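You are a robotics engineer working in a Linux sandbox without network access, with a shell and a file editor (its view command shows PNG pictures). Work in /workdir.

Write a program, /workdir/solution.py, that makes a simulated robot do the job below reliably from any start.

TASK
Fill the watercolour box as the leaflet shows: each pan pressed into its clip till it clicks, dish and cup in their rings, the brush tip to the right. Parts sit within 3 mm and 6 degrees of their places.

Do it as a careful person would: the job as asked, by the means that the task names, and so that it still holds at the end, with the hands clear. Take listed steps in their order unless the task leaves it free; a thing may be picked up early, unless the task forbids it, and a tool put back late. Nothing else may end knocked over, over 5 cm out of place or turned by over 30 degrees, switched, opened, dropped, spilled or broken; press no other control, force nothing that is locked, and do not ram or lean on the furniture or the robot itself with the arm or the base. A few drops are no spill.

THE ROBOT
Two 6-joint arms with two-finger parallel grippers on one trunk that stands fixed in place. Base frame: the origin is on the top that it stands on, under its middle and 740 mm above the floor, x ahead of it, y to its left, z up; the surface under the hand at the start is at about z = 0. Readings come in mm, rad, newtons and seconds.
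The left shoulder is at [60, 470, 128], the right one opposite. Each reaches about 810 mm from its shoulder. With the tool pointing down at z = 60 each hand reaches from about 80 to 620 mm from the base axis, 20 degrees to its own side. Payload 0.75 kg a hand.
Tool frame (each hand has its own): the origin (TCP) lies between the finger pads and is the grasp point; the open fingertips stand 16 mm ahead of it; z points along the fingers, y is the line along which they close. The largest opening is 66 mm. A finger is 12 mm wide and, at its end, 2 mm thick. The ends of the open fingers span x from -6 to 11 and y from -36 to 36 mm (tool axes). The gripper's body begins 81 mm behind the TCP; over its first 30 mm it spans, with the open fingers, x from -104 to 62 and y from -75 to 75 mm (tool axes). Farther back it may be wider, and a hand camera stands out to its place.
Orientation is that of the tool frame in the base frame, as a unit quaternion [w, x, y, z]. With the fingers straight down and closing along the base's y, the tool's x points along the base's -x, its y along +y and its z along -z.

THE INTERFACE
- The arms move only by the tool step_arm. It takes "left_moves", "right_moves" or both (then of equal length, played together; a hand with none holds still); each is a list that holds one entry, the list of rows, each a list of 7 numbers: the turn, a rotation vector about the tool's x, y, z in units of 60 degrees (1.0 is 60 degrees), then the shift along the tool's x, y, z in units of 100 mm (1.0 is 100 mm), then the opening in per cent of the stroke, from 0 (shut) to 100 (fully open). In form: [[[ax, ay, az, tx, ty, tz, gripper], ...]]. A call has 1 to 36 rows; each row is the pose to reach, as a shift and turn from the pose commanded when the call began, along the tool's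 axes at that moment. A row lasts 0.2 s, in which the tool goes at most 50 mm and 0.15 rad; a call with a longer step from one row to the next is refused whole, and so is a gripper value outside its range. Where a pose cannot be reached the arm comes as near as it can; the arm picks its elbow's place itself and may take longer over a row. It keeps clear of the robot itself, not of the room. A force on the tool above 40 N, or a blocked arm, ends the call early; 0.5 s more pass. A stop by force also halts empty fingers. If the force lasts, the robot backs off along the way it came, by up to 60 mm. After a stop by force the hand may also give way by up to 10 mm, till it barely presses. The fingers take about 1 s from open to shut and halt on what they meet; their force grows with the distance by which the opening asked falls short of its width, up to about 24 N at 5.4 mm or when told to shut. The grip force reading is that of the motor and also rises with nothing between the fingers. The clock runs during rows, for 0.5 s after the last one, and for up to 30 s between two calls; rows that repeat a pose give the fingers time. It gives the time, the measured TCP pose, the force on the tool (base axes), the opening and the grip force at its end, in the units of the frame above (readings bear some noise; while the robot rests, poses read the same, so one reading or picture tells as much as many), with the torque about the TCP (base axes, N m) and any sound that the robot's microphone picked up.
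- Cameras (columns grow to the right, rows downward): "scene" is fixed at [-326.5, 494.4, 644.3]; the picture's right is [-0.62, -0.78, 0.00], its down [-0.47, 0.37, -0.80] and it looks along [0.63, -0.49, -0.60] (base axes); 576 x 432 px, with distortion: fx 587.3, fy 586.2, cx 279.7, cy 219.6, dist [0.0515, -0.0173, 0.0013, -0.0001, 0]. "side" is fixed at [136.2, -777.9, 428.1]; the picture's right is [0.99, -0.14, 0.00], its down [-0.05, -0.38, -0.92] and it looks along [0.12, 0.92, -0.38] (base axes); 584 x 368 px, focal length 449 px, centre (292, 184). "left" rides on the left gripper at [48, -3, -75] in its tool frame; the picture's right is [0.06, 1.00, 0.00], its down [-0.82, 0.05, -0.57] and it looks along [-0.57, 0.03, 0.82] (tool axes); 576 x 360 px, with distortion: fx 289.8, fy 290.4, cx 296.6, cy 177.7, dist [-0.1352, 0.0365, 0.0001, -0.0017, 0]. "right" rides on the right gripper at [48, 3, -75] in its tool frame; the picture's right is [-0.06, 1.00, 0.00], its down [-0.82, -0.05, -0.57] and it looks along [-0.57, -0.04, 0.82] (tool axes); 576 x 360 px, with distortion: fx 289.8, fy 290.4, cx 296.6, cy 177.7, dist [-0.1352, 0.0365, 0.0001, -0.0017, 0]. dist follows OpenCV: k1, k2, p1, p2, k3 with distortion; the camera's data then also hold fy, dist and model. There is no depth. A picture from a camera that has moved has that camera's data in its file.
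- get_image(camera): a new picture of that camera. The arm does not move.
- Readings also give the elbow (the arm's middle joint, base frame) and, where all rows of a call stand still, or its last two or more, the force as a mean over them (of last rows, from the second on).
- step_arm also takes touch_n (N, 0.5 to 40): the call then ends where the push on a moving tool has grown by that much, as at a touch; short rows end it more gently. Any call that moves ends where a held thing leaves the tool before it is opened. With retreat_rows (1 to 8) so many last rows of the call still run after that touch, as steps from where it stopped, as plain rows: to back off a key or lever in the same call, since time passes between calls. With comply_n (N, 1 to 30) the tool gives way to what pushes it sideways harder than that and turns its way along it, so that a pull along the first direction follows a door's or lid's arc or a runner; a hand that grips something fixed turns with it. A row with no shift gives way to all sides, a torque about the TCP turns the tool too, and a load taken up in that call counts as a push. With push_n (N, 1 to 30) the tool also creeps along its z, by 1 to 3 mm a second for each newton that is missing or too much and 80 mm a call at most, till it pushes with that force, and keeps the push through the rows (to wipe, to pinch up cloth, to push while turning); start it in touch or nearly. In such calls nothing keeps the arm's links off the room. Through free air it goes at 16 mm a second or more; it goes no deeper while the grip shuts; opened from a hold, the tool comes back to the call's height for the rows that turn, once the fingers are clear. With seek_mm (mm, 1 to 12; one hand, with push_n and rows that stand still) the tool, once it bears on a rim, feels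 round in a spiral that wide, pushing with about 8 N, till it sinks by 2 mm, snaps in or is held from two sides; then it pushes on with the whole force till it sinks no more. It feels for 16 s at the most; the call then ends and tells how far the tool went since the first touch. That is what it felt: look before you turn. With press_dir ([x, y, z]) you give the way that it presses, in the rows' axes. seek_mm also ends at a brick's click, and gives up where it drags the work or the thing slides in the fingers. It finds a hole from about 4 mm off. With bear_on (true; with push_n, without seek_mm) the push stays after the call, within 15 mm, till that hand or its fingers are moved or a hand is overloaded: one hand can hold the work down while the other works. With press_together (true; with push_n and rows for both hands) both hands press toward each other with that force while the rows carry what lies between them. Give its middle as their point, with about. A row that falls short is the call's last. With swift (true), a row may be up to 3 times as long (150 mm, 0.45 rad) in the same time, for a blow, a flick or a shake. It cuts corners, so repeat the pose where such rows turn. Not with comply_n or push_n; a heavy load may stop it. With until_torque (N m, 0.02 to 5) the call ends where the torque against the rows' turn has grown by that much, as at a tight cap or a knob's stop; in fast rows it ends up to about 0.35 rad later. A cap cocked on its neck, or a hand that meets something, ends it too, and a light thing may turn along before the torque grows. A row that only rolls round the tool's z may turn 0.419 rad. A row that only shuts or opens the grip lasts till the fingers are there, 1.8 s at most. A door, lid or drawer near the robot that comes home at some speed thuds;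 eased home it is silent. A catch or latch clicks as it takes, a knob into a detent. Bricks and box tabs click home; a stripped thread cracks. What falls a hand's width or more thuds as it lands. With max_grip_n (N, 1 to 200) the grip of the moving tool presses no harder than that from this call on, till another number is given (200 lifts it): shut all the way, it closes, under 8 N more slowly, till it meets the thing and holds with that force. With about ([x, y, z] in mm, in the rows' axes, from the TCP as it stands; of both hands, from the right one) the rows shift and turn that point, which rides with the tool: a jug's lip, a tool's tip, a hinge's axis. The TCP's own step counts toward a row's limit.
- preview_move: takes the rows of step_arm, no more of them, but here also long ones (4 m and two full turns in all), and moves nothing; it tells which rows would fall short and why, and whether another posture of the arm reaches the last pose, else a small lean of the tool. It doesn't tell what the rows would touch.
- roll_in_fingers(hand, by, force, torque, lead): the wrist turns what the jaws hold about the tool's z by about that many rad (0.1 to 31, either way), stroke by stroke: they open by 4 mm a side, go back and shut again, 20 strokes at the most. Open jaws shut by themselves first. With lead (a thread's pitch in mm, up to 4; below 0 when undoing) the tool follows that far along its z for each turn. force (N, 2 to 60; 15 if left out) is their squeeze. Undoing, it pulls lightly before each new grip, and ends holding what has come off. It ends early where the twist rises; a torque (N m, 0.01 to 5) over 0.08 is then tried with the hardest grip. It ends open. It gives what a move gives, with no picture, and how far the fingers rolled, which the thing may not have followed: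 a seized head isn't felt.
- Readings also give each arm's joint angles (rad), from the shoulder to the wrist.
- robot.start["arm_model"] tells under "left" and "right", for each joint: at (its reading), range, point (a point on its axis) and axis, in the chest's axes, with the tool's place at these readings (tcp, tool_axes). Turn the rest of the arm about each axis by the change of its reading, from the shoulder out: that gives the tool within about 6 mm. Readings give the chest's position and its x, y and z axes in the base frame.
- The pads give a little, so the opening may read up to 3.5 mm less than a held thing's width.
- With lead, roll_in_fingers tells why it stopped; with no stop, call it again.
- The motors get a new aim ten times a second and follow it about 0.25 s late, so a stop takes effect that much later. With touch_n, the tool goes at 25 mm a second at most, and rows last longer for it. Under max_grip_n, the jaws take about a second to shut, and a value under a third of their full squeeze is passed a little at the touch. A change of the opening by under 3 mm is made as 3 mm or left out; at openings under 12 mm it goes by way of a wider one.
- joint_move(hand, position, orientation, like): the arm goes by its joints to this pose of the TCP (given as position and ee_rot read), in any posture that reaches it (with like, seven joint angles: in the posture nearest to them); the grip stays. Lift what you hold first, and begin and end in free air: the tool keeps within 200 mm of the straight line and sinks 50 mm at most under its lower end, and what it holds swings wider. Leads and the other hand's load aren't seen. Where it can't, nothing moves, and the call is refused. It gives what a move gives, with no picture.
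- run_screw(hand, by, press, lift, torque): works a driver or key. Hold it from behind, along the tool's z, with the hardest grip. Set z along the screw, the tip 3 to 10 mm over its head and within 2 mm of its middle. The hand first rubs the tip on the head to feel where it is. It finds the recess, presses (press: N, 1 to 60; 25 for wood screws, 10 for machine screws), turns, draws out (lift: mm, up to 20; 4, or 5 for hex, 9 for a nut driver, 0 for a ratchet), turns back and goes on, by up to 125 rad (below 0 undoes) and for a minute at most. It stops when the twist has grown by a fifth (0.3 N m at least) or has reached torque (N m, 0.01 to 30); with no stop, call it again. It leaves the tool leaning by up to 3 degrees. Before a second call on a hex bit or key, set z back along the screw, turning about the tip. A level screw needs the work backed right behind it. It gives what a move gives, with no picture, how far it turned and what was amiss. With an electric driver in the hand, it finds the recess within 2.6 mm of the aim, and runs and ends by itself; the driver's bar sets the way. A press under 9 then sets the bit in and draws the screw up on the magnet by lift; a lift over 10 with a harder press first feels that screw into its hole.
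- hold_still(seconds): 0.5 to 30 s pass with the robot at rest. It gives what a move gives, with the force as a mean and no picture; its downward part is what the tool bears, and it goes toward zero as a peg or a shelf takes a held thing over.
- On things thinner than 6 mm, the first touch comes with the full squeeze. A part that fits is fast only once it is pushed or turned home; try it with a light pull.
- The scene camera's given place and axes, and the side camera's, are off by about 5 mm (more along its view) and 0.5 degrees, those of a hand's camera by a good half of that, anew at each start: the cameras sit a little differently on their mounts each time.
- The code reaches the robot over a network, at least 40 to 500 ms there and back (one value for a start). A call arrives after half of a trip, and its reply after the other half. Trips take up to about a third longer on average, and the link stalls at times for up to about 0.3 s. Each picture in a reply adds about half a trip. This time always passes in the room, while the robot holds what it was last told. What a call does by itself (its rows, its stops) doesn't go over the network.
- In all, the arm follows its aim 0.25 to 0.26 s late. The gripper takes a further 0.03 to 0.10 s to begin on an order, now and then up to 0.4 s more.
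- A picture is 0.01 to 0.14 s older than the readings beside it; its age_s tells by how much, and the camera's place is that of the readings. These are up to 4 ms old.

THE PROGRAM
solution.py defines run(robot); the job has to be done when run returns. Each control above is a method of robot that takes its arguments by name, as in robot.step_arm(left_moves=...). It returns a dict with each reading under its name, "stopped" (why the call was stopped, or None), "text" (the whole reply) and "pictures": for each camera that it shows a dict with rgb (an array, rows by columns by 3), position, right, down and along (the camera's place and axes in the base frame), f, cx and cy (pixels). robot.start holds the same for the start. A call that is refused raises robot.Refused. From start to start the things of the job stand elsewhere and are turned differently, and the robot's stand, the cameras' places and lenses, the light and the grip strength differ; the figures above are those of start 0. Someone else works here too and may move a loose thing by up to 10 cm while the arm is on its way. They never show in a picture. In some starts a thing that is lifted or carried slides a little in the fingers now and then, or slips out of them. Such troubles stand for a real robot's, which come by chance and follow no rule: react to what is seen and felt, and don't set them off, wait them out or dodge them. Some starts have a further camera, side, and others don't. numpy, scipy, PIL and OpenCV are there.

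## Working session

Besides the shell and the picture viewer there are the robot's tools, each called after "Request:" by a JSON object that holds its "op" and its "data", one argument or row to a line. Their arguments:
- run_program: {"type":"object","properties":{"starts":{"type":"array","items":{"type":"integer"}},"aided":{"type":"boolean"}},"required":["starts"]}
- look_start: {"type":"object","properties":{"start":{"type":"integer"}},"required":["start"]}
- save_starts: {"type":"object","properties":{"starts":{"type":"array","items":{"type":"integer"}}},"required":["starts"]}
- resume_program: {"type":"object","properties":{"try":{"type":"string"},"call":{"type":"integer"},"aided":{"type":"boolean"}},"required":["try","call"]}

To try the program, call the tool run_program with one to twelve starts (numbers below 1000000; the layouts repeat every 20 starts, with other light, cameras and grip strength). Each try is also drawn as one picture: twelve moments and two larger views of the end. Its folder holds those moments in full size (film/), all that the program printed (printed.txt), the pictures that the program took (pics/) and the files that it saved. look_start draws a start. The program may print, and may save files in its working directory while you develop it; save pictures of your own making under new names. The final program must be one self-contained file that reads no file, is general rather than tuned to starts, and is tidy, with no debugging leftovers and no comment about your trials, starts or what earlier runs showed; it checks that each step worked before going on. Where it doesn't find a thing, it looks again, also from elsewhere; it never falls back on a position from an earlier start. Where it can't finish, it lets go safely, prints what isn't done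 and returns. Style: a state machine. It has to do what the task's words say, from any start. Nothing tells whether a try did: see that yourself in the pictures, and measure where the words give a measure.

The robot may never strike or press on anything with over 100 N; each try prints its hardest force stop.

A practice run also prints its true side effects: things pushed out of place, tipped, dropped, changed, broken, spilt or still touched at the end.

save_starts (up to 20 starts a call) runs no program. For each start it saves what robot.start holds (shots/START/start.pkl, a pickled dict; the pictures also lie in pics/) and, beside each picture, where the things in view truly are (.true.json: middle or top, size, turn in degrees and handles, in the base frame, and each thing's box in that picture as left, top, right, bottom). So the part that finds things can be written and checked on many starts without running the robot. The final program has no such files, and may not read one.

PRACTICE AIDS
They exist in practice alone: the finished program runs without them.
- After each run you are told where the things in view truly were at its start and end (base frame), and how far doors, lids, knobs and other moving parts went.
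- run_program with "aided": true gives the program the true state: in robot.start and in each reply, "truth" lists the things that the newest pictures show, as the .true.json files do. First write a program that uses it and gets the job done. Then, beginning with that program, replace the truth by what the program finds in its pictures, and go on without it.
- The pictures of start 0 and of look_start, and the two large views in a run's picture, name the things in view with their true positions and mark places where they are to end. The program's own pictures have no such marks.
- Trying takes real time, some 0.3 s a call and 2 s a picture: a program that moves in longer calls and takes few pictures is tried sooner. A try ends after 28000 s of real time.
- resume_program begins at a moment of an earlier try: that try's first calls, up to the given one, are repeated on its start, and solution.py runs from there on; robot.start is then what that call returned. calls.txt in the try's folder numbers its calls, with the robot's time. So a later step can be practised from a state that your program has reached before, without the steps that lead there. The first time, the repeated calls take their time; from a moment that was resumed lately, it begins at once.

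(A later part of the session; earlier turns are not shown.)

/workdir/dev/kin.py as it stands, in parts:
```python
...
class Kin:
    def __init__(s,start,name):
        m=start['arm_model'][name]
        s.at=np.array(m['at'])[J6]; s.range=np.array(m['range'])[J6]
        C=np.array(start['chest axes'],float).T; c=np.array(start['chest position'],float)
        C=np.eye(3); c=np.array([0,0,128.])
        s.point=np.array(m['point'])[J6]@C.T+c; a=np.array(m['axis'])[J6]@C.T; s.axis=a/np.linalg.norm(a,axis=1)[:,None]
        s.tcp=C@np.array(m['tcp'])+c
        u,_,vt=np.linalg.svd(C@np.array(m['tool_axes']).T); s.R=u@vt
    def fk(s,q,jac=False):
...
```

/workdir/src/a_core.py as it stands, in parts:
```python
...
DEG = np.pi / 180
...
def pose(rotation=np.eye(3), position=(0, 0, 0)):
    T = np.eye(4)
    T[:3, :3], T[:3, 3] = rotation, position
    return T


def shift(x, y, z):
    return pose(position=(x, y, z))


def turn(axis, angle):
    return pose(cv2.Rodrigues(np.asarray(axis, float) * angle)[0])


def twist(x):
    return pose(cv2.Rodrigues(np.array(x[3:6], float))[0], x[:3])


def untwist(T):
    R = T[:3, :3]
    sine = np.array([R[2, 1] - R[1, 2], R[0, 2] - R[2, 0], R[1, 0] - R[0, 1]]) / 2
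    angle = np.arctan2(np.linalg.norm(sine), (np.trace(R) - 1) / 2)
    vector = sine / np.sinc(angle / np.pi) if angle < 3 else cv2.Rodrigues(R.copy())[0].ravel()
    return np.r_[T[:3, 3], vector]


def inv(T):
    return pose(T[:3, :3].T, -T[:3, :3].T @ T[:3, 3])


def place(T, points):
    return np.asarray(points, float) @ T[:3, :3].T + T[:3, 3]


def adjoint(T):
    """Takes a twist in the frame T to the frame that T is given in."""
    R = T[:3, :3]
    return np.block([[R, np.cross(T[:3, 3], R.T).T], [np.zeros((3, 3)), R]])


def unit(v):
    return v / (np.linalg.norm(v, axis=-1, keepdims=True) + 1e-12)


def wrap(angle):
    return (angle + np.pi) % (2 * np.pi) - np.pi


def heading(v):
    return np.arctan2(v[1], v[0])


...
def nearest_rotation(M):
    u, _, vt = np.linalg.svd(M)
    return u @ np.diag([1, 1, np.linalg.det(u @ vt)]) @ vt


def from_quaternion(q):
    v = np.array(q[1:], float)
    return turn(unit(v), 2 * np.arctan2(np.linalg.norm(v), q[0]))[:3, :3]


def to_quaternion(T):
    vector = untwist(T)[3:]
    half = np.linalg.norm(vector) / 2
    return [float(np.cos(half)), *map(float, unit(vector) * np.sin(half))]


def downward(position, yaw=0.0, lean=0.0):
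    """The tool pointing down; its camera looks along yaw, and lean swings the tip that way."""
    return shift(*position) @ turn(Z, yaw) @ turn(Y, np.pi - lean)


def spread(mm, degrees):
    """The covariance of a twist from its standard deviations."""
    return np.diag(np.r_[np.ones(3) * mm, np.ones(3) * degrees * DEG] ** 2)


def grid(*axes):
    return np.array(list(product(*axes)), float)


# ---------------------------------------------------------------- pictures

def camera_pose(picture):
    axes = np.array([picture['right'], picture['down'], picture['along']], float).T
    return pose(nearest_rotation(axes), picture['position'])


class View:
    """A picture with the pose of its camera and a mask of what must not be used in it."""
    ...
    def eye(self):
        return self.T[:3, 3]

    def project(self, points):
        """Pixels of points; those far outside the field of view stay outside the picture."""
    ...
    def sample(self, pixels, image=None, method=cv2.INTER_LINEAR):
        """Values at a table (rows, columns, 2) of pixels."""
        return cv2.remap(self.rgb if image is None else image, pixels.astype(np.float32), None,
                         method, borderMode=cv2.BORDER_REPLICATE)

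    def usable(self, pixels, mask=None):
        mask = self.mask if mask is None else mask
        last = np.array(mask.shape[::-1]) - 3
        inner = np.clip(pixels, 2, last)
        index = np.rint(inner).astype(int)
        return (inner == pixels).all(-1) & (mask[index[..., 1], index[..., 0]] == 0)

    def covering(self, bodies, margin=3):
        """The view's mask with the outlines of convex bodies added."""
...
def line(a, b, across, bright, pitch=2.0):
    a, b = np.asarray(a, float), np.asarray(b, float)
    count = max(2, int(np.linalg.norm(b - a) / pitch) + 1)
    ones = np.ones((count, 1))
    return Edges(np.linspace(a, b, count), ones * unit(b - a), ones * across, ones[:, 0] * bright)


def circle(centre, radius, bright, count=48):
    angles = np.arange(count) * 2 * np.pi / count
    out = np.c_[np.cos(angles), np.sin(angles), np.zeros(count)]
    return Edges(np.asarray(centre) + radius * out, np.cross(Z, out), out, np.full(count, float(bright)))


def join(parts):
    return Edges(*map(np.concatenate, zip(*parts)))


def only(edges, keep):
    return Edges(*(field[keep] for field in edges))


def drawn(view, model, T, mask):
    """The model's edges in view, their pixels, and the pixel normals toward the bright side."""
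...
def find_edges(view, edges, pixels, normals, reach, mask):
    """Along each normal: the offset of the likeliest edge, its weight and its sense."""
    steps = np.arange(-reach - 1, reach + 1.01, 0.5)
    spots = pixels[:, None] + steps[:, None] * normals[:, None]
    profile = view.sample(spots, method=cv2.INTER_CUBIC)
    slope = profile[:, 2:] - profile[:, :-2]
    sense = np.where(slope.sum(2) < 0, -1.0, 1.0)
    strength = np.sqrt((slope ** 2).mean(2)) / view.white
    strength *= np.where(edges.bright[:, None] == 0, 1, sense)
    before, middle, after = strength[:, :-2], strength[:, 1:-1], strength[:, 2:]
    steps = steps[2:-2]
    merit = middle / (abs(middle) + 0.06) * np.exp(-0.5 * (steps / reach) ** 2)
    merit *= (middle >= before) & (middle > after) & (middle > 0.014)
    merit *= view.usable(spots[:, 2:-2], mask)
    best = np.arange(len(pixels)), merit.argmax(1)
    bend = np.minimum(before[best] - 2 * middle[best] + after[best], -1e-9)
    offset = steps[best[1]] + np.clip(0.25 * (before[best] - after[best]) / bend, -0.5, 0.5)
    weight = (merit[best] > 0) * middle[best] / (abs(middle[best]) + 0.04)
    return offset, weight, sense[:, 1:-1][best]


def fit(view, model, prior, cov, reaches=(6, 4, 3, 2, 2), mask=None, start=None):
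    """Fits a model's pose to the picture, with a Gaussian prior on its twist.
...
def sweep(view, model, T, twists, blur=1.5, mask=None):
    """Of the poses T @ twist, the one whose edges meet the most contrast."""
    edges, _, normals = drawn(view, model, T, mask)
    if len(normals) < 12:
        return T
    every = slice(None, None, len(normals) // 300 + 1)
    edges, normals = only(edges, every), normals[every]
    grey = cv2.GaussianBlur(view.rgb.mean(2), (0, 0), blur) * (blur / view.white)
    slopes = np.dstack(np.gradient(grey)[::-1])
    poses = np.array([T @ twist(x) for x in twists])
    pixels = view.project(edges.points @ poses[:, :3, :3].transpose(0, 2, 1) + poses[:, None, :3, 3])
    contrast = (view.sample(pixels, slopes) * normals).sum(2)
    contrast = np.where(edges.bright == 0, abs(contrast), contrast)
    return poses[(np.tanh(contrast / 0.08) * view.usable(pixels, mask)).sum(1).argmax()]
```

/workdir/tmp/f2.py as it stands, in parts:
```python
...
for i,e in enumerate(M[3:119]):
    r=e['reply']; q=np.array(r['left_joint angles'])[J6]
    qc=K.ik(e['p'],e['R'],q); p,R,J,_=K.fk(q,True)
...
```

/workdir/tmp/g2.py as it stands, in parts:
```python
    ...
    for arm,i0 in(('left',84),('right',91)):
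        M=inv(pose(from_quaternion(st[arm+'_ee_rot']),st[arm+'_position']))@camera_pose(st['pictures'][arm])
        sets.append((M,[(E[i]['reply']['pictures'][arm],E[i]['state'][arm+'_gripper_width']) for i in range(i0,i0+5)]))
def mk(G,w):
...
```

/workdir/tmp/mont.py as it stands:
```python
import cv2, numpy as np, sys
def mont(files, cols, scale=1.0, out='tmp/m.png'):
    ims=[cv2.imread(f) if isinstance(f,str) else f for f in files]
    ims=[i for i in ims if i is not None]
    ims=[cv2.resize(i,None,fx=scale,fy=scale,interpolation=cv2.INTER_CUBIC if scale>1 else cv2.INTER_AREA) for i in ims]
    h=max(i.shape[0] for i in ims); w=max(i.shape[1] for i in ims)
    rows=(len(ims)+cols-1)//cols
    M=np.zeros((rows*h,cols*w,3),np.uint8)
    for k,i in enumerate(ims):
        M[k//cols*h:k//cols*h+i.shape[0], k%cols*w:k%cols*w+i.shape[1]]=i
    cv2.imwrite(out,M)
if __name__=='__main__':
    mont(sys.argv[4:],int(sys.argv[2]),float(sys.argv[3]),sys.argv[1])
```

View /workdir/tmp/a.png

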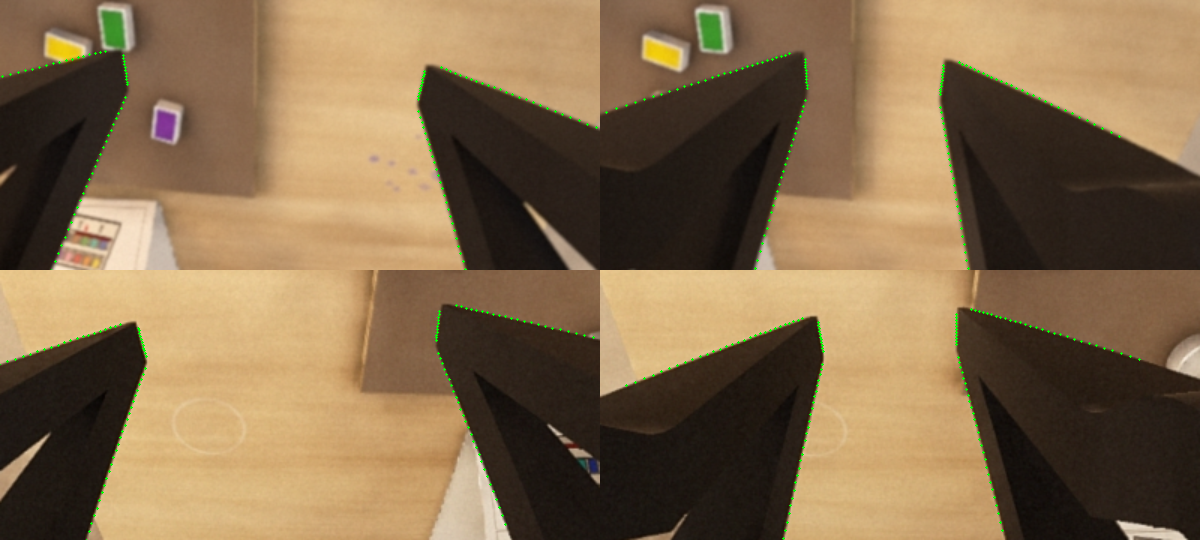

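```bash
cd /workdir; cat > src/b_models.py <<'E'


# ---------------------------------------------------------------- the gripper

# 'The tip' is the frame with the tool's axes midway between the ends of the fingers.
TIP = shift(3, 0, 16)
FULL_OPENING = 66.0


def finger_edges(opening):
    parts = []
    for side in (1, -1):
        y = side * opening / 2
        parts += [line((5.4, y + side * 2.8, -2), (13.1, y + side * 19, -40), X, 1, 1.5),
                  line((3.5, y, 0), (-3.5, y, 0), -side * Y, 1, 0.7),
                  line((-5.7, y + side * 0.2, -2), (-18.9, y + side * 3.8, -40), -side * Y, 1, 1.5)]
    return join(parts)


def finger_bodies(opening, length):
    """The corners of both fingers, from their ends to that far back."""
    corners = [(5, 0, 0), (5, 2, 0), (-5, 0, 0), (-5, 2, 0)]
    corners += [(x, y, -length) for x in (5 + 0.2 * length, -5 - 0.35 * length)
                for y in (0.05 * length, 2 + 0.43 * length)]
    return [(np.array(corners) + [0, opening / 2, 0]) * [1, side, 1] for side in (1, -1)]


def gripper_shadow(opening):
    """The convex parts of the gripper that its own camera sees."""
    rack = grid((-20, 30), (opening / 2 + 4, opening / 2 + 60), (-70, -66))
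    rack[rack[:, 0] < 0, 2] += 30
    return finger_bodies(opening, 70) + [rack, rack * [1, -1, 1]]


# ---------------------------------------------------------------- the box

# The box's frame lies on the table under its middle; the rings are toward -y, on the right.
BOARD_TOP, FLOOR, RAIL, RIM = 12.0, 14.3, 18.1, 18.9
BOX_HALF = np.array([78.0, 108.0])
BOARD_HALF = np.array([140.0, 350.0])
ROWS, COLUMNS = (44.0, -12.0), (82.0, 56.0, 30.0, 4.0, -22.0)
DISH_RING, CUP_RING = (42.1, -72.6), (-18.0, -72.6)
HOLDERS = ((-56.0, 0.0), (-56.0, 60.0))


def box_walls():
    """The top edges of the box's walls, and the height of the foot of those that show there."""
    walls = []
    for inset, facing, foot in ((0, 1, np.nan), (3, -1, FLOOR)):
        x, y = BOX_HALF - inset
        for s in (1, -1):
            walls += [(line((s * x, -100, RIM), (s * x, 100, RIM), s * facing * X, 1, 2.5), foot),
                      (line((-70, s * y, RIM), (70, s * y, RIM), s * facing * Y, 1, 2.5), foot)]
    plain = []
    for x, s in product(ROWS, (1, -1)):
        plain.append(line((x + s * 18.6, -34, RAIL), (x + s * 18.6, 94, RAIL), s * X, 1, 3))
        for y in COLUMNS:
            plain.append(line((x + s * 15.6, y - 6, RAIL), (x + s * 15.6, y + 6, RAIL), -s * X, 1, 3))
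        for y in 95 - 26 * np.arange(6) + s * 2.85:
            plain.append(line((x - 11, y, 17.9), (x + 11, y, 17.9), s * Y, 1, 2))
    for centre, radius in ((DISH_RING, 25.9), (CUP_RING, 17.9)):
        inner = circle((*centre, 19.1), radius, 1, 40)
        plain += [inner._replace(across=-inner.across), circle((*centre, 19.1), radius + 1.8, 1, 40)]
    walls += [(edges, np.nan) for edges in plain]
    return join(e for e, _ in walls), np.concatenate([np.full(len(e.points), z) for e, z in walls])


BOX_WALLS, BOX_FEET = box_walls()


def box_edges(eye):
    """A wall turned away shows its top edge; the black rim, seen from inside, its foot."""
    facing = ((eye - BOX_WALLS.points) * BOX_WALLS.across).sum(1) > 0
    points = BOX_WALLS.points.copy()
    points[facing, 2] = BOX_FEET[facing]
    return only(BOX_WALLS._replace(points=points), ~np.isnan(points[:, 2]))


def rim_edges(eye):
    edges = box_edges(eye)
    return only(edges, (abs(edges.points[:, :2]) > BOX_HALF - 3.5).any(1) & (
        (edges.points * edges.across).sum(1) < 0))


def box_guesses(view, near, count=3):
    """Where, seen from above, a bright field of the box's size has a dark border."""
    pitch, half = 3.0, 110
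    steps = np.arange(-half, half + 1) * pitch
    plan = grid(steps, steps, [16]).reshape(len(steps), len(steps), 3)
    inward = (BOX_HALF - 3 - abs(plan[half - 45:half + 46, half - 45:half + 46, :2])).min(2)
    template = ((inward > 1) & (inward < 13)) * 1.0 - ((inward < -1) & (inward > -13))
    template = (template - template[template != 0].mean() * abs(template)).astype(np.float32)
    found = []
    for yaw in np.arange(-40, 41, 4) * DEG:
        frame = shift(*near[:2], 0) @ turn(Z, yaw)
        pixels = view.project(place(frame, plan))
        bright = np.tanh((view.sample(pixels).min(2) / view.white - 0.55) / 0.12)
        match = cv2.filter2D((bright * view.usable(pixels)).astype(np.float32), -1, template,
                             borderType=cv2.BORDER_CONSTANT)
        i, j = np.unravel_index(match.argmax(), match.shape)
        found.append((match.max(), frame @ shift(steps[i], steps[j], 0)))
    return [T for _, T in sorted(found, key=lambda item: -item[0])[:count]]
E
cat > src/c_arm.py <<'E'


# ---------------------------------------------------------------- the arms

class Trouble(Exception):
    """A step didn't work out."""


class Arm:
    """One arm: where its tip truly is, and how to get it there against friction and sag."""

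    JOINTS = [0, 1, 3, 4, 5, 6]
    # How far the readings may be off: the tool's seat, joint zeros, joint flex, the arm's foot.
    DOUBT = np.r_[[0.7] * 3, [0.005] * 3, [0.025] * 6, [0.02] * 6, [3.0] * 3, [0.008] * 3]
    STIFFNESS = np.array([300.0, 300.0, 300.0, 45.0, 45.0, 45.0]) * 1000

    def __init__(self, robot, side):
        self.robot, self.side = robot, side
        start, model = robot.start, robot.start['arm_model'][side]
        chest = np.array(start['chest position'], float)
        self.zero = np.array(model['at'], float)[self.JOINTS]
        self.limits = np.array(model['range'], float)[self.JOINTS]
        self.pivots = np.array(model['point'], float)[self.JOINTS] + chest
        self.axes = unit(np.array(model['axis'], float)[self.JOINTS])
        self.flange = pose(nearest_rotation(np.array(model['tool_axes'], float).T), model['tcp'] + chest)
        self.shoulder = self.pivots[0]
        self.errors = np.zeros(len(self.DOUBT))
        # For each joint: where it comes to rest off its command, by an offset, sag and friction.
        self.slack = np.c_[np.zeros(6), [0, 15, 10, 0, 0, 0], [5.5, 13, 10, 3.5, 4, 6]] / 1000
        self.slack_cov = np.array([np.diag([2e-3, 1e-2, 3e-3]) ** 2] * 6)
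        self.q = self.home = np.array(start[side + '_joint angles'], float)[self.JOINTS]
        self.opening = FULL_OPENING
        self.take(start)
        self.command, self.in_step = self.reading, False
        self.read_mount = inv(self.reading) @ camera_pose(start['pictures'][side])
        self.mount = inv(TIP) @ self.read_mount

    # kinematics

    def chain(self, q):
        """The TCP's pose at these joint angles, and each joint's twist in the base frame."""
        R, p, pivots, axes = np.eye(3), np.zeros(3), np.zeros((6, 3)), np.zeros((6, 3))
        for j in range(6):
            pivots[j], axes[j] = R @ self.pivots[j] + p, R @ self.axes[j]
            R = R @ cv2.Rodrigues(self.axes[j] * (q[j] - self.zero[j]))[0]
            p = pivots[j] - R @ self.pivots[j]
        return pose(R, p) @ self.flange, np.r_[np.cross(pivots, axes).T, axes.T]

    def load(self, q):
        """How hard the weight of the hand pulls on each joint, about 1 at the most."""
        T, screws = self.chain(q)
        x, y, _ = place(T, (0, 0, -80))
        return -(screws[2] + screws[3] * y - screws[4] * x) / 500

    def true_chain(self, q):
        e = self.errors
        T, screws = self.chain(q + e[6:12] + e[12:18] * self.load(q))
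        foot = shift(*self.shoulder) @ twist(e[18:]) @ shift(*-self.shoulder)
        return foot @ T @ TIP @ twist(e[:6]), screws

    def error_twists(self):
        """How the tip moves with each of the errors, as twists in the base frame."""
        T, screws = self.true_chain(self.q)
        return np.c_[adjoint(T), screws, screws * self.load(self.q), adjoint(shift(*self.shoulder))]

    def solve(self, goal, q=None, chain=None):
        """The joint angles that bring the tip to a pose, or None."""
        chain = chain or self.true_chain
        if q is None:
            q = self.home.copy()
            swing = wrap(heading(goal[:3, 3] - self.shoulder) - heading(chain(q)[0][:3, 3] - self.shoulder))
            q[0] += swing * self.axes[0, 2]
            left = inv(chain(q)[0]) @ goal
            q[5] += (np.arctan2(left[1, 0] - left[0, 1], left[0, 0] + left[1, 1])
                     * (self.axes[5] @ self.flange[:3, 2]))
        scale = np.array([1, 1, 1, 200, 200, 200])
        for _ in range(25):
            T, screws = chain(q)
            miss = untwist(inv(T) @ goal) * scale
            if abs(miss).max() < 0.01:
                return np.r_[q[:5], wrap(q[5])]
            J = adjoint(inv(T)) @ screws * scale[:, None]
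            step = np.linalg.solve(J.T @ J + np.eye(6), J.T @ miss)
            q = q + step / max(1, abs(step).max() / 0.35)
        return None

    def room(self, goal):
        """How far, in rad, the arm stays from its limits and from full stretch at a pose."""
        q = self.solve(goal)
        if q is None:
            return -1.0
        return min((q - self.limits[:, 0]).min(), (self.limits[:, 1] - q).min(), q[2] - 0.3, q[4] - 0.3)

    # readings

    def take(self, reply):
        self.reply = reply
        self.width = float(reply[self.side + '_gripper_width'])
        self.force = np.array(reply.get(self.side + '_mean force', reply[self.side + '_force']), float)
        self.q = np.array(reply[self.side + '_joint angles'], float)[self.JOINTS]
        self.read(pose(from_quaternion(reply[self.side + '_ee_rot']), reply[self.side + '_position']))

    def read(self, reading):
        self.reading = reading
        q = self.solve(reading, self.q, self.chain)
        self.q = self.q if q is None else q

    @property
    def tip(self):
        return self.true_chain(self.q)[0]

    def view_of(self, picture):
        view = View(picture, self.tip @ self.mount)
        view.mask = view.covering([place(self.tip, body) for body in gripper_shadow(self.width)], 2)
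        return view

    def look(self):
        picture = self.robot.get_image(camera=self.side)['pictures'][self.side]
        self.picture = picture
        self.read(camera_pose(picture) @ inv(self.read_mount))
        return self.view_of(picture)

    def find_fingers(self, picture):
        """Finds how the camera sits on the hand from the outline of the open fingers."""
        view, edges = View(picture, inv(TIP) @ self.read_mount), finger_edges(self.width)
        near = np.arange(-7, 7.1)
        start = sweep(view, lambda eye: edges, np.eye(4), grid(near, near, near[::2], [0], [0], [0]))
        found = fit(view, lambda eye: edges, np.eye(4), spread(3, 0.3), start=start)
        if found.score > 0.88:
            self.mount = inv(found.T) @ view.T
        return found.score > 0.88

    # moving

    def resume(self):
        """Makes the pose that the robot counts its rows from a known one again."""
        angles = np.insert(self.q, 2, 0.0)
        goal = self.chain(self.commanded(self.q, np.zeros(6)))[0]
        self.take(self.robot.joint_move(hand=self.side, position=goal[:3, 3].tolist(),
                                        orientation=to_quaternion(goal), like=angles.tolist()))
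        self.command, self.in_step = goal, not self.reply['stopped']

    def terms(self, q, way):
        return np.c_[np.ones(6), self.load(q), -way]

    def commanded(self, q, way):
        """The command under which joints that move that way come to rest at q."""
        return q - (self.slack * self.terms(q, way)).sum(1)

    def learn_slack(self, aimed, way, moved):
        for j, terms in enumerate(self.terms(aimed, way)):
            miss = self.q[j] - aimed[j]
            if abs(moved[j]) > 0.015 and abs(way[j]) == 1 and abs(miss) < 0.04:
                cov = self.slack_cov[j] + np.eye(3) * 4e-4 ** 2
                gain = cov @ terms / (terms @ cov @ terms + 3e-3 ** 2)
                self.slack[j] += gain * miss
                self.slack_cov[j] = cov - np.outer(gain, terms @ cov)

    def play(self, commands, **options):
        """Sends TCP poses as rows, in as many calls as they need."""
        poses, last = [], self.command
        for T in commands:
            step = untwist(inv(last) @ T)
            count = int(max(np.linalg.norm(step[:3]) / 46, np.linalg.norm(step[3:]) / 0.145)) + 1
            poses += [last @ twist(step * k / count) for k in range(1, count + 1)]
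            last = T
        while poses:
            count = min(36, len(poses)) if len(poses) < 20 else min(20, len(poses) - 2)
            batch, poses = poses[:count], poses[count:]
            steps = [untwist(inv(self.command) @ T) for T in batch]
            rows = [[*(x[3:] / (60 * DEG)), *(x[:3] / 100), 100 * self.opening / FULL_OPENING] for x in steps]
            self.take(self.robot.step_arm(**{self.side + '_moves': [np.array(rows).tolist()]}, **options))
            self.command = batch[-1]
            if self.reply['stopped']:
                self.command, self.in_step = self.reading, False
                raise Trouble(f'the {self.side} arm was stopped: {self.reply["stopped"]}')

    def move(self, *goals, pace=34.0, hold=0, **options):
        """Moves the tip in straight lines through the goals, by about pace mm a row."""
        commands, q, way = [], self.q, np.zeros(6)
        for goal in goals:
            first, last = q, self.solve(goal)
            if last is None or (last < self.limits[:, 0]).any() or (last > self.limits[:, 1]).any():
                raise Trouble(f'a pose is out of the {self.side} arm\'s reach')
            origin = self.true_chain(first)[0]
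            length = np.linalg.norm(goal[:3, 3] - origin[:3, 3])
            swing = max(np.linalg.norm(untwist(inv(origin) @ goal)[3:]), abs(last - first)[3:].max())
            count = int(max(length, swing * 280) / pace) + 1
            for share in np.arange(1, count + 1) / count:
                rough = first + (last - first) * share
                T = self.true_chain(rough)[0]
                T[:3, 3] = origin[:3, 3] + (goal[:3, 3] - origin[:3, 3]) * share
                exact = self.solve(T, rough)
                exact = rough if exact is None or abs(exact - rough).max() > 1 else exact
                way, q = np.clip((exact - q) * count / 0.002, -1, 1), exact
                commands.append(self.chain(self.commanded(q, way))[0])
        self.play(commands + commands[-1:] * hold, **options)
        self.learn_slack(q, way, last - first)

    def miss(self, goal):
        return goal[:3, 3] - self.tip[:3, 3]

    def grip(self, opening, **options):
        self.opening = opening
        self.play([self.command], **options)

    def aimed(self, point, yaw, lean, distance):
        """The pose from which the camera has a point in the free upper half of its picture."""
        spot = self.mount[:3, 3] + distance * np.array([-np.sin(20 * DEG), 0, np.cos(20 * DEG)])
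        return downward(point, yaw, lean) @ shift(*-spot)


class Calibration:
    """A Kalman filter for the errors of both arms and for the place of the box."""

    def __init__(self, arms):
        self.arms = arms
        self.box = shift(250, -40, 0)
        self.cov = np.diag(np.r_[Arm.DOUBT, Arm.DOUBT, 100, 100, 0.3] ** 2)
        self.level = np.eye(6)[:, [0, 1, 5]]

    def columns(self, arm):
        return np.arange(len(Arm.DOUBT)) + len(Arm.DOUBT) * self.arms.index(arm)

    def loosen(self, mm, degrees):
        self.cov[-3:, -3:] += np.diag([mm, mm, degrees * DEG]) ** 2

    def expect(self, arm, box):
        """How the box's seen pose depends on the unknowns, and how far off it may be."""
        H = np.zeros((6, len(self.cov)))
        H[:, self.columns(arm)] = -adjoint(inv(box)) @ arm.error_twists()
        H[:, -3:] = self.level
        to_box = adjoint(inv(box) @ arm.tip)
        return H, H @ self.cov @ H.T + to_box @ spread(0.5, 0.15) @ to_box.T

    def measure(self, arm, view, box, start):
        S = self.expect(arm, box)[1]
        outline = fit(view, rim_edges, box, S, (14, 10, 6, 4), start=start)
        return fit(view, box_edges, box, S, (4, 3, 2, 2), start=outline.T)

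    def track(self, arm, view):
        """The box in a view, searched for around its expected place."""
        values, vectors = np.linalg.eigh(self.expect(arm, self.box)[1])
        random = np.random.default_rng(0).normal(size=(1500, 6)) * np.sqrt(values) @ vectors.T
        starts = self.box, sweep(view, box_edges, self.box, random, 2.5)
        return max((self.measure(arm, view, self.box, T) for T in starts), key=lambda f: f.count)

    def search(self, arm, view):
        """The box anywhere in a view; its expected place is moved there if it is found."""
        tries = [(T, self.measure(arm, view, T, T)) for T in box_guesses(view, self.box[:3, 3])]
        guess, found = max(tries, key=lambda item: item[1].count)
        if self.sure(found):
            self.box = guess
        return guess, found

    @staticmethod
    def sure(found):
        return found.score > 0.5 and found.count > 150

    def update(self, arm, found):
        H, S = self.expect(arm, self.box)
        seen = untwist(inv(self.box) @ found.T)
        gain = self.cov @ H.T @ np.linalg.inv(S)
        change = gain @ seen
        self.cov = self.cov - gain @ (S - found.cov) @ gain.T
        self.cov += np.diag(np.r_[Arm.DOUBT, Arm.DOUBT, 20, 20, 0.03] ** 2) * (seen[3:] @ seen[3:]) / 4
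        for each in self.arms:
            each.errors = each.errors + change[self.columns(each)]
        self.box = self.box @ twist(self.level @ change[-3:])
E
cat > tmp/h1.py <<'E'
import sys,pickle,time; sys.path[:0]=['dev','tmp','src']
exec(''.join(open(f'src/{f}.py').read() for f in('a_core','b_models','c_arm')))
from mont import mont
np.set_printoptions(suppress=True,linewidth=200,precision=2)
class R: pass
ims=[]
for run in sys.argv[1:]:
    L=pickle.load(open(f'runs/{run}/log.pkl','rb')); r=R(); r.start=L[0]['reply']; E=[e for e in L if e['kind']=='pic']
    arms=[Arm(r,'left'),Arm(r,'right')]; C=Calibration(arms)
    for a in arms: print(a.find_fingers(r.start['pictures'][a.side]),a.mount[:3,3],a.load(a.q))
    first=True
    for a,i0 in zip(arms,(0,42)):
        line_=''
        for i in list(range(i0,i0+22))+[i0+25,i0+30,i0+35]:
            e=E[i]; a.take(e['state']); r.get_image=lambda camera:e['reply']; v=a.look(); t=time.time()
            if first: g,f=C.search(a,v)
            else: f=C.track(a,v)
            d=untwist(inv(a.tip)@f.T@inv(C.box)@a.tip)
            line_+=f' {i}:{f.score:.2f}/{f.count}/{np.linalg.norm(d[:3]):.1f}/{np.linalg.norm(d[3:])/DEG:.1f}'
            if C.sure(f): C.update(a,f); first=False
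            if i in(3,20) :
                im=e['reply']['pictures'][a.side]['rgb'][...,::-1].copy(); im[v.mask>0]//=2; im[v.mask>0]+=np.array([60,0,0],np.uint8)
                for u in drawn(v,box_edges,f.T,None)[1]: im[int(round(u[1])),int(round(u[0]))]=(0,255,0)
                ims.append(im)
        print(run,a.side,line_,time.time()-t); print('   box',untwist(C.box)*[1,1,1,57,57,57],'err',a.errors[6:18]*57)
mont(ims[-2:],2,1,'tmp/a.png')
E
export OMP_NUM_THREADS=1 OPENBLAS_NUM_THREADS=1; time python3 tmp/h1.py 004_start0 004_start5
```

```text
True [ 42.46   2.03 -86.5 ] [-0.    0.58  0.59  0.   -0.   -0.  ]
True [ 44.55   3.81 -88.8 ] [-0.    1.05  0.55 -0.   -0.01  0.  ]
004_start0 left  0:0.80/591/14.1/3.4 1:0.83/491/2.0/0.1 2:0.76/509/1.0/0.2 3:0.76/546/0.6/0.2 4:0.82/435/0.7/0.0 5:0.82/300/0.8/0.1 6:0.77/537/0.1/0.1 7:0.83/441/0.3/0.1 8:0.83/316/0.5/0.1 9:0.77/458/0.3/0.1 10:0.85/506/0.2/0.2 11:0.77/356/0.5/0.2 12:0.80/336/0.2/0.1 13:0.82/578/0.7/0.1 14:0.87/509/0.3/0.1 15:0.91/433/0.6/0.1 16:0.84/462/0.2/0.0 17:0.74/369/0.3/0.1 18:0.79/642/0.3/0.0 19:0.72/623/0.5/0.2 20:0.77/579/0.3/0.1 21:0.78/588/0.3/0.0 25:0.82/505/0.2/0.1 30:0.82/519/0.3/0.1 35:0.76/483/0.2/0.1 0.32823657989501953
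   box [288.95   3.56   0.     0.     0.    -0.79] err [-0.21  0.12  0.05  3.4  -0.29 -1.47  0.    0.04 -0.34 -0.15  0.33 -0.  ]
004_start0 right  42:0.98/650/11.2/2.1 43:0.96/601/0.5/0.1 44:0.93/671/0.9/0.0 45:0.94/676/0.5/0.1 46:0.94/531/0.2/0.0 47:0.94/388/0.4/0.1 48:0.92/660/0.5/0.1 49:0.93/537/0.3/0.0 50:0.95/407/0.5/0.1 51:0.92/630/0.4/0.0 52:0.92/511/0.6/0.1 53:0.91/356/0.6/0.4 54:0.92/336/0.7/0.2 55:0.98/521/0.2/0.1 56:0.94/446/0.5/0.1 57:0.98/468/0.4/0.1 58:0.99/538/0.3/0.1 59:0.92/502/0.5/0.2 60:0.96/793/0.2/0.0 61:0.98/685/0.4/0.0 62:0.91/659/0.2/0.1 63:0.93/677/0.3/0.1 67:0.97/585/0.3/0.1 72:0.93/527/0.3/0.1 77:0.95/608/0.2/0.0 0.2993507385253906
   box [293.72   6.86   0.     0.     0.    -0.24] err [ 0.15 -0.12  0.44 -1.16  0.65  0.88  0.    0.07 -0.28  0.12 -0.13  0.  ]
True [ 43.15  -6.77 -89.82] [-0.    0.72  0.59  0.   -0.01 -0.  ]
True [ 42.67   3.32 -88.38] [-0.    0.96  0.57 -0.   -0.01 -0.  ]
004_start5 left  0:0.61/420/12.8/4.0 1:0.54/313/3.5/0.7 2:0.55/379/1.3/0.4 3:0.47/323/1.0/0.4 4:0.50/256/0.8/0.3 5:0.54/196/2.2/0.2 6:0.50/351/0.4/0.2 7:0.57/306/0.5/0.2 8:0.62/242/0.7/0.0 9:0.55/348/0.6/0.3 10:0.71/416/0.5/0.5 11:0.70/315/0.5/0.4 12:0.77/324/0.1/0.2 13:0.68/463/0.2/0.1 14:0.76/396/0.2/0.1 15:0.66/345/0.4/0.1 16:0.53/288/0.3/0.2 17:0.46/241/0.4/0.2 18:0.52/425/0.3/0.1 19:0.55/475/0.4/0.2 20:0.53/384/0.4/0.1 21:0.51/370/0.5/0.1 25:0.46/299/0.3/0.1 30:0.48/280/0.3/0.1 35:0.46/271/0.2/0.1 0.33804941177368164
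   box [296.59 -41.62   0.     0.     0.     0.07] err [-1.1  -0.16 -0.2   3.67  0.15 -0.31  0.    0.08 -0.02  0.14 -0.2   0.  ]
004_start5 right  42:0.97/658/4.2/2.7 43:0.97/574/1.4/0.2 44:0.95/644/0.5/0.0 45:0.92/634/0.3/0.1 46:0.94/489/0.2/0.1 47:0.94/358/0.3/0.1 48:0.92/664/0.2/0.1 49:0.94/508/0.2/0.1 50:0.96/396/0.3/0.1 51:0.91/613/0.3/0.1 52:0.97/557/0.7/0.2 53:0.86/363/0.6/0.3 54:0.82/316/0.7/0.2 55:0.95/530/0.4/0.1 56:0.97/550/0.4/0.1 57:0.98/508/0.4/0.1 58:0.97/555/0.3/0.1 59:0.88/510/0.3/0.2 60:0.97/777/0.1/0.1 61:0.95/816/0.4/0.0 62:0.93/680/0.4/0.1 63:0.92/665/0.4/0.1 67:0.94/573/0.3/0.1 72:0.92/531/0.4/0.0 77:0.93/578/0.1/0.1 0.3884289264678955
   box [298.11 -40.67   0.     0.     0.     0.24] err [ 0.11 -0.42  0.08  0.12 -1.04  2.2   0.    0.08 -0.11  0.3  -0.01  0.  ]
real	0m40.830s
user	0m37.482s
sys	0m3.305s
```

```bash
cd /workdir; sed -i 's/mont(ims\[-2:\],2,1/mont(ims[-4:],2,1/' tmp/h1.py; export OMP_NUM_THREADS=1 OPENBLAS_NUM_THREADS=1; python3 tmp/h1.py 004_start5 >/dev/null
```

```text
(no output)
```

View /workdir/tmp/a.png

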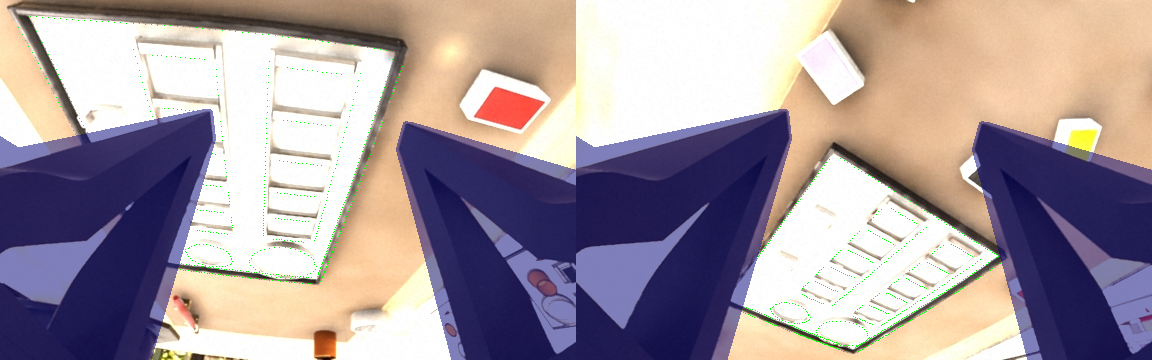

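```bash
cd /workdir; python3 - <<'E'
s=open('src/a_core.py').read()
s=s.replace("    sense = np.where(slope.sum(2) < 0, -1.0, 1.0)\n","    pale = profile.min(2)\n    sense = np.where(pale[:, 2:] < pale[:, :-2], -1.0, 1.0)\n")
s=s.replace("cv2.GaussianBlur(view.rgb.mean(2), (0, 0), blur)","cv2.GaussianBlur(view.rgb.min(2), (0, 0), blur)")
open('src/a_core.py','w').write(s)
E
cat > tmp/p1.py <<'E'
import sys,pickle,time; sys.path[:0]=['dev','tmp','src']
exec(''.join(open(f'src/{f}.py').read() for f in('a_core','b_models','c_arm')))
from mont import mont
np.set_printoptions(suppress=True,linewidth=200,precision=2)
PAN=np.array([15,9.5,6.]); PAINT=np.array([13.3,7.8,6.])
def pan_edges(eye):
    parts=[]; E=np.eye(3)
    for k in range(3):
        a,b=(k+1)%3,(k+2)%3
        for sa,sb in product((1,-1),(1,-1)):
            if (sa*eye[a]>PAN[a])!=(sb*eye[b]>PAN[b]):
                out=sa*E[a]+sb*E[b]; run=E[k]*(PAN[k]-1.2)
                parts.append(line(out*PAN-run,out*PAN+run,out,-1,1.0))
    for k,s in product((0,1),(1,-1)):
        mid=(s*E[k]+Z)*PAINT; run=E[1-k]*(PAINT[1-k]-1.2); parts.append(line(mid-run,mid+run,s*E[k],1,1.0))
    return join(parts)
class R: pass
L=pickle.load(open('runs/005_start11/log.pkl','rb')); r=R(); r.start=L[0]['reply']; E=[e for e in L if e['kind']=='pic']
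a=Arm(r,'left'); a.find_fingers(r.start['pictures']['left'])
import json
TT=[t for t in json.load(open('shots/11/pics/000_scene.true.json'))['things'] if t['name']=='paint pan']
ims=[]
for e in E[:4]:
    a.take(e['state']); r.get_image=lambda camera:e['reply']; v=a.look(); im=cv2.resize(e['reply']['pictures']['left']['rgb'][:200,100:500,::-1],None,fx=3,fy=3,interpolation=cv2.INTER_CUBIC)
    for t in TT:
        T=shift(*t['centre'])@turn(Z,(t['yaw']+90)*DEG); u=v.project(T[:3,3])
        if not(100<u[0]<480 and 20<u[1]<130): continue
        n=np.arange(-14,14.1,1.5); T=sweep(v,pan_edges,T,grid(n,n,[-6,0,6],[0],[0],[-.06,0,.06]),2)
        f=fit(v,pan_edges,T,spread(5,3))
        ed,px,n=drawn(v,pan_edges,f.T,None); off,w,se=find_edges(v,ed,px,n,3,None)
        mmpp=1/np.abs(((v.project(place(f.T,ed.points+.1*ed.across))-px)*n).sum(1)*10)
        out=[]
        for k,s in product((0,1),(1,-1)):
            m=(ed.bright>0)&(ed.across[:,k]==s); out.append(np.median((off*mmpp)[m]) if m.any() else np.nan)
        m=ed.bright<0
        print(untwist(f.T)*[1,1,1,57,57,57],round(f.score,2),f.count,'paint',np.array(out),'sil px',np.median(off[m]).round(2),np.sqrt(np.diag(f.cov))*[1,1,1,57,57,57])
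        for u in px: cv2.circle(im,tuple(np.rint((u-[100,0]+.5)*3-.5).astype(int)),1,(0,0,255),-1)
    ims.append(im)
mont([ims[1][100:520],ims[3][100:520]],1,1,'tmp/a.png')
E
export OMP_NUM_THREADS=1 OPENBLAS_NUM_THREADS=1; python3 tmp/p1.py
```

```text
[305.5  160.02  17.77   0.86  -1.43   3.15] 0.99 187 paint [0.12 0.06 0.16 0.26] sil px 0.21 [0.2  0.12 0.45 1.14 0.8  0.32]
[306.15 211.65  18.54   1.26  -1.01  -3.75] 1.0 141 paint [0.19  nan 0.2  0.21] sil px 0.46 [0.16 0.19 0.5  0.74 0.74 0.38]
[ 319.99   94.48   16.05    2.02   -0.08 -155.  ] 1.0 184 paint [0.11 0.18 0.22 0.2 ] sil px 0.38 [0.2  0.22 0.4  0.63 0.6  0.39]
[305.11 159.51  17.5    0.51  -1.85   3.15] 0.99 186 paint [0.17 0.09 0.16 0.29] sil px 0.32 [0.19 0.11 0.39 1.06 0.71 0.29]
[305.82 211.16  18.21   1.33  -0.94  -3.82] 0.99 108 paint [0.2   nan 0.22 0.22] sil px 0.57 [0.17 0.23 0.53 0.77 0.77 0.51]
[ 319.47   93.84   15.78    2.23   -0.51 -154.99] 0.99 157 paint [0.1  0.2  0.24 0.22] sil px 0.49 [0.21 0.25 0.42 0.64 0.56 0.4 ]
[304.27 162.46  16.11   1.47  -1.87   3.07] 0.88 166 paint [0.16 0.12 0.1  0.29] sil px 0.44 [0.32 0.08 0.31 0.78 0.39 0.25]
[304.1  214.06  16.98   1.89  -0.82  -3.77] 0.93 152 paint [ 0.33 -0.12  0.27  0.27] sil px 0.68 [0.24 0.14 0.26 0.51 0.44 0.31]
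[301.92 159.09  16.1    0.96  -1.2    2.62] 0.85 160 paint [0.19 0.24 0.25 0.01] sil px 0.46 [0.06 0.23 0.22 0.46 0.65 0.54]
[231.26 159.25  13.34   0.5   -0.31  -3.92] 0.99 186 paint [0.29 0.26 0.29 0.1 ] sil px 0.43 [0.24 0.33 0.31 0.45 0.44 0.52]
```

View /workdir/tmp/a.png

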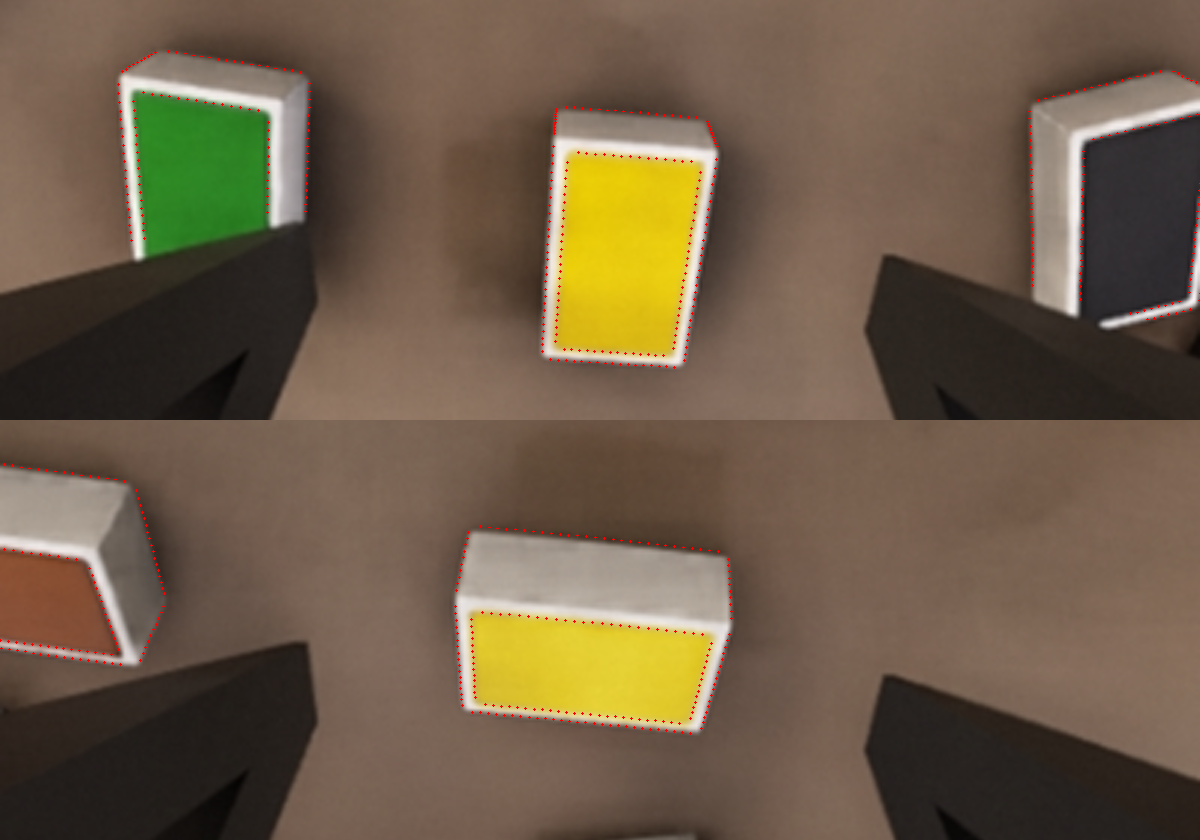

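```bash
cd /workdir; cat > dev/hook.py <<'E'


# ---- development harness (not part of the final program)
import pickle as _pickle, traceback as _tb, time as _time
_LOG=[]; _DBG=[]; _STATE={}
np.set_printoptions(suppress=True,linewidth=220,precision=2)
def tw(T): return (untwist(T)*[1,1,1,57.3,57.3,57.3]).round(2)
def note(*a):
    s=f"[{len(_LOG)} t={_STATE.get('clock',0)}] "+' '.join(str(round(x,2)) if isinstance(x,float) else str(x) for x in a); _DBG.append(s)
    if _STATE.get('echo'): print(s)
class _Logged:
    def __init__(s,robot): s._r=robot; s.start=robot.start; s.Refused=robot.Refused
    def __getattr__(s,name):
        def call(**kw):
            try: r=getattr(s._r,name)(**kw)
            except s._r.Refused as e:
                _LOG.append((name,kw,('refused',str(e)))); note('REFUSED',name,e); raise
            _LOG.append((name,kw,r)); _STATE['clock']=r.get('clock',_STATE.get('clock')); 
            if 'truth' in r and r['truth']: _STATE['truth']=r['truth']
            for l in r['text'].split('\n'):
                if l and not l.startswith(('left','right','chest','clock')) and name!='get_image' and name!='preview_move': note('  text:',l[:200])
            return r
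        return call
_run=run
def run(robot):
    try: _run(_Logged(robot))
    except Exception:
        note(_tb.format_exc()); print(_tb.format_exc()[-900:])
    finally:
        if not _STATE.get('replay'):
            _pickle.dump((robot.start,_LOG),open('log.pkl','wb')); open('dbg.txt','w').write('\n'.join(_DBG)+'\n')
E
cat > dev/e4.py <<'E'

CAL=[((0,100),-90,25,300),((0,30),-90,15,200),((0,60),-160,0,200),((0,50),0,0,190),((0,60),45,-20,220),((0,40),90,-20,170),((20,-10),90,-25,150)]
def run(robot):
    arms=[Arm(robot,'left'),Arm(robot,'right')]; C=Calibration(arms); L,R=arms
    for a in arms: note(a.find_fingers(robot.start['pictures'][a.side]),a.mount[:3,3]); a.resume()
    park=lambda a:downward((250,420*(1 if a is L else -1),200))
    def go(a,T,**k):
        a.move(T,**k); note(a.side,'miss',a.miss(T),(a.q-a.solve(T))*1e3)
    go(L,park(L))
    first=True
    for a,s in((R,-1),(L,1)):
        go(a,a.aimed((250,-40+20*s,16),-70*s*DEG,12*DEG,340)); v=a.look()
        g,f=C.search(a,v) if first else (None,C.track(a,v)); first=False
        note('first',f.score,f.count,tw(f.T)); C.update(a,f)
        for (dx,dy),yaw,lean,d in CAL:
            T=a.aimed(place(C.box,(dx,dy*s,16)),yaw*s*DEG,lean*DEG,d)
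            if a.room(T)<.05: note('skip',yaw); continue
            go(a,T); f=C.track(a,a.look()); note('cal',f.score,f.count,tw(inv(a.tip)@f.T@inv(C.box)@a.tip))
            if C.sure(f): C.update(a,f)
        a.move(shift(0,0,80)@a.tip)
        for x,lean in((90,-15),(200,-15),(310,-5),(420,8)) if s>0 else ((170,-15),(290,-5),(410,8)):
            go(a,a.aimed((x,230 if s>0 else -300,16),0,lean*DEG,275)); a.look(); note('survey')
        note('slack',a.slack.T*1e3,'err',a.errors[6:18]*57)
        import json
        T=json.load(open('/workdir/shots/%d/pics/000_scene.true.json'%START))['things'] if False else TRUTH(robot)
        for t in T:
            if (t['name']=='paint pan')!=(s>0) or not any(k in t['name'] for k in('pan','dish','cup','brush')): continue
            c=np.array(t['centre'],float)
            odd=t['tilt']>8 or c[2]<15 or 'pan' not in t['name']
            if not odd and abs(t['yaw'])%3: continue
            for k,(dyaw,lean,d) in enumerate(((0,-20,135),(90,10,150))[:1+odd]):
                best=max((a.aimed(c,(t['yaw']+dyaw+h)*DEG,lean*DEG,d) for h in(0,180)),key=lambda P:min(a.room(P),.2)-.01*max(0,place(P,(-104,0,-97))[0]-C.box[0,3]-170))
                if a.room(best)<.03: note('noreach',c); continue
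                up=lambda P:shift(0,0,max(0,90-P[2,3]))@P
                a.move(up(a.tip),up(best),best); a.look(); note('close',t['name'],c,a.miss(best))
        a.move(shift(0,0,80)@a.tip,park(a))
    robot.get_image(camera='scene')
    print('ok',tw(C.box))
def TRUTH(robot):
    out=[]
    for r in [robot.start]+[e[2] for e in _LOG]:
        tr=r.get('truth') or []
        for t in tr:
            if not any(t['centre']==o['centre'] and t['name']==o['name'] for o in out): out.append(t)
    return out
E
python3 - <<'E'
import pickle
L=pickle.load(open('runs/004_start0/log.pkl','rb')); print(L[0]['reply']['truth'][:2]); print(type(L[3]['reply'].get('truth')))
E
sed -i "/import json/d; s/T=json.load.*else TRUTH/T=TRUTH/" dev/e4.py
cat > dev/fake.py <<'E'
import pickle,numpy as np
class Replay:
    class Refused(Exception): pass
    class End(BaseException): pass
    def __init__(s,run):
        s.start,s.log=pickle.load(open(f'runs/{run}/log.pkl','rb')); s.i=0
    def __getattr__(s,name):
        def call(**kw):
            if s.i>=len(s.log): raise s.End('end of log')
            n,k,r=s.log[s.i]; s.i+=1
            if n!=name: raise s.End(f'diverged at {s.i}: {name} vs {n}')
            if isinstance(r,tuple): raise s.Refused(r[1])
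            return r
        return call
E
cat src/a_core.py src/b_models.py src/c_arm.py dev/e4.py dev/hook.py > solution.py; python3 -c "import solution"
```

```text
[{'name': 'porcelain mixing dish', 'centre': [367.0, -177.0, 20.0], 'size': [49.0, 49.0, 16.0], 'yaw': -154.0, 'tilt': 0, 'foot_top_z': [12.0, 28.0]}, {'name': 'copper water cup', 'centre': [396.0, -259.0, 29.0], 'size': [33.0, 33.0, 34.0], 'yaw': -153.0, 'tilt': 0, 'foot_top_z': [12.0, 46.0]}]
<class 'list'>
```

Request:
{"op": "run_program", "data": {
  "starts": [13],
  "aided": true
}}

```text
start 13: the program ran to its end; ended at 189 s after 92 calls; force stops 0; side effects: none; picture: runs/006_start13/film.png
truly, at the start (base frame, mm): porcelain mixing dish middle [430.0, -157.0, 20.0], turned 144.0 degrees; copper water cup middle [347.0, -279.0, 29.0], turned 106.0 degrees; pocket brush middle [225.0, -297.0, 23.0], turned -90.0 degrees; paint pan middle [305.0, 161.0, 18.0], turned -86.0 degrees; paint pan middle [126.0, 207.0, 6.0], turned -141.0 degrees; paint pan middle [366.0, 114.0, 18.0], turned 95.0 degrees; paint pan middle [153.0, 50.0, 10.0], turned 48.0 degrees; paint pan middle [375.0, 265.0, 18.0], turned -94.0 degrees; paint pan middle [375.0, 161.0, 18.0], turned -91.0 degrees; paint pan middle [174.0, 290.0, 14.0], turned -53.0 degrees; paint pan middle [292.0, 207.0, 18.0], turned -43.0 degrees; paint pan middle [189.0, 154.0, 18.0], turned 8.0 degrees; paint pan middle [275.0, 109.0, 18.0], turned -120.0 degrees; enamel paint box middle [295.0, -40.0, 20.0], turned -90.0 degrees; watercolour ware board middle [320.0, -40.0, 12.0], turned -90.0 degrees; watercolour box leaflet middle [587.0, -93.0, 133.0], turned -92.0 degrees
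truly, at the end (base frame, mm): porcelain mixing dish middle [430.0, -157.0, 20.0], turned 144.0 degrees; copper water cup middle [347.0, -279.0, 29.0], turned 106.0 degrees; pocket brush middle [225.0, -297.0, 23.0], turned -90.0 degrees; paint pan middle [305.0, 161.0, 18.0], turned -86.0 degrees; paint pan middle [126.0, 207.0, 6.0], turned -141.0 degrees; paint pan middle [366.0, 114.0, 18.0], turned 95.0 degrees; paint pan middle [153.0, 50.0, 10.0], turned 48.0 degrees; paint pan middle [375.0, 265.0, 18.0], turned -94.0 degrees; paint pan middle [375.0, 161.0, 18.0], turned -91.0 degrees; paint pan middle [174.0, 290.0, 14.0], turned -53.0 degrees; paint pan middle [292.0, 207.0, 18.0], turned -43.0 degrees; paint pan middle [189.0, 154.0, 18.0], turned 8.0 degrees; paint pan middle [275.0, 109.0, 18.0], turned -120.0 degrees; enamel paint box middle [295.0, -40.0, 20.0], turned -90.0 degrees; watercolour ware board middle [320.0, -40.0, 12.0], turned -90.0 degrees
ok [294.25 -42.43   0.     0.     0.    -0.38]
```

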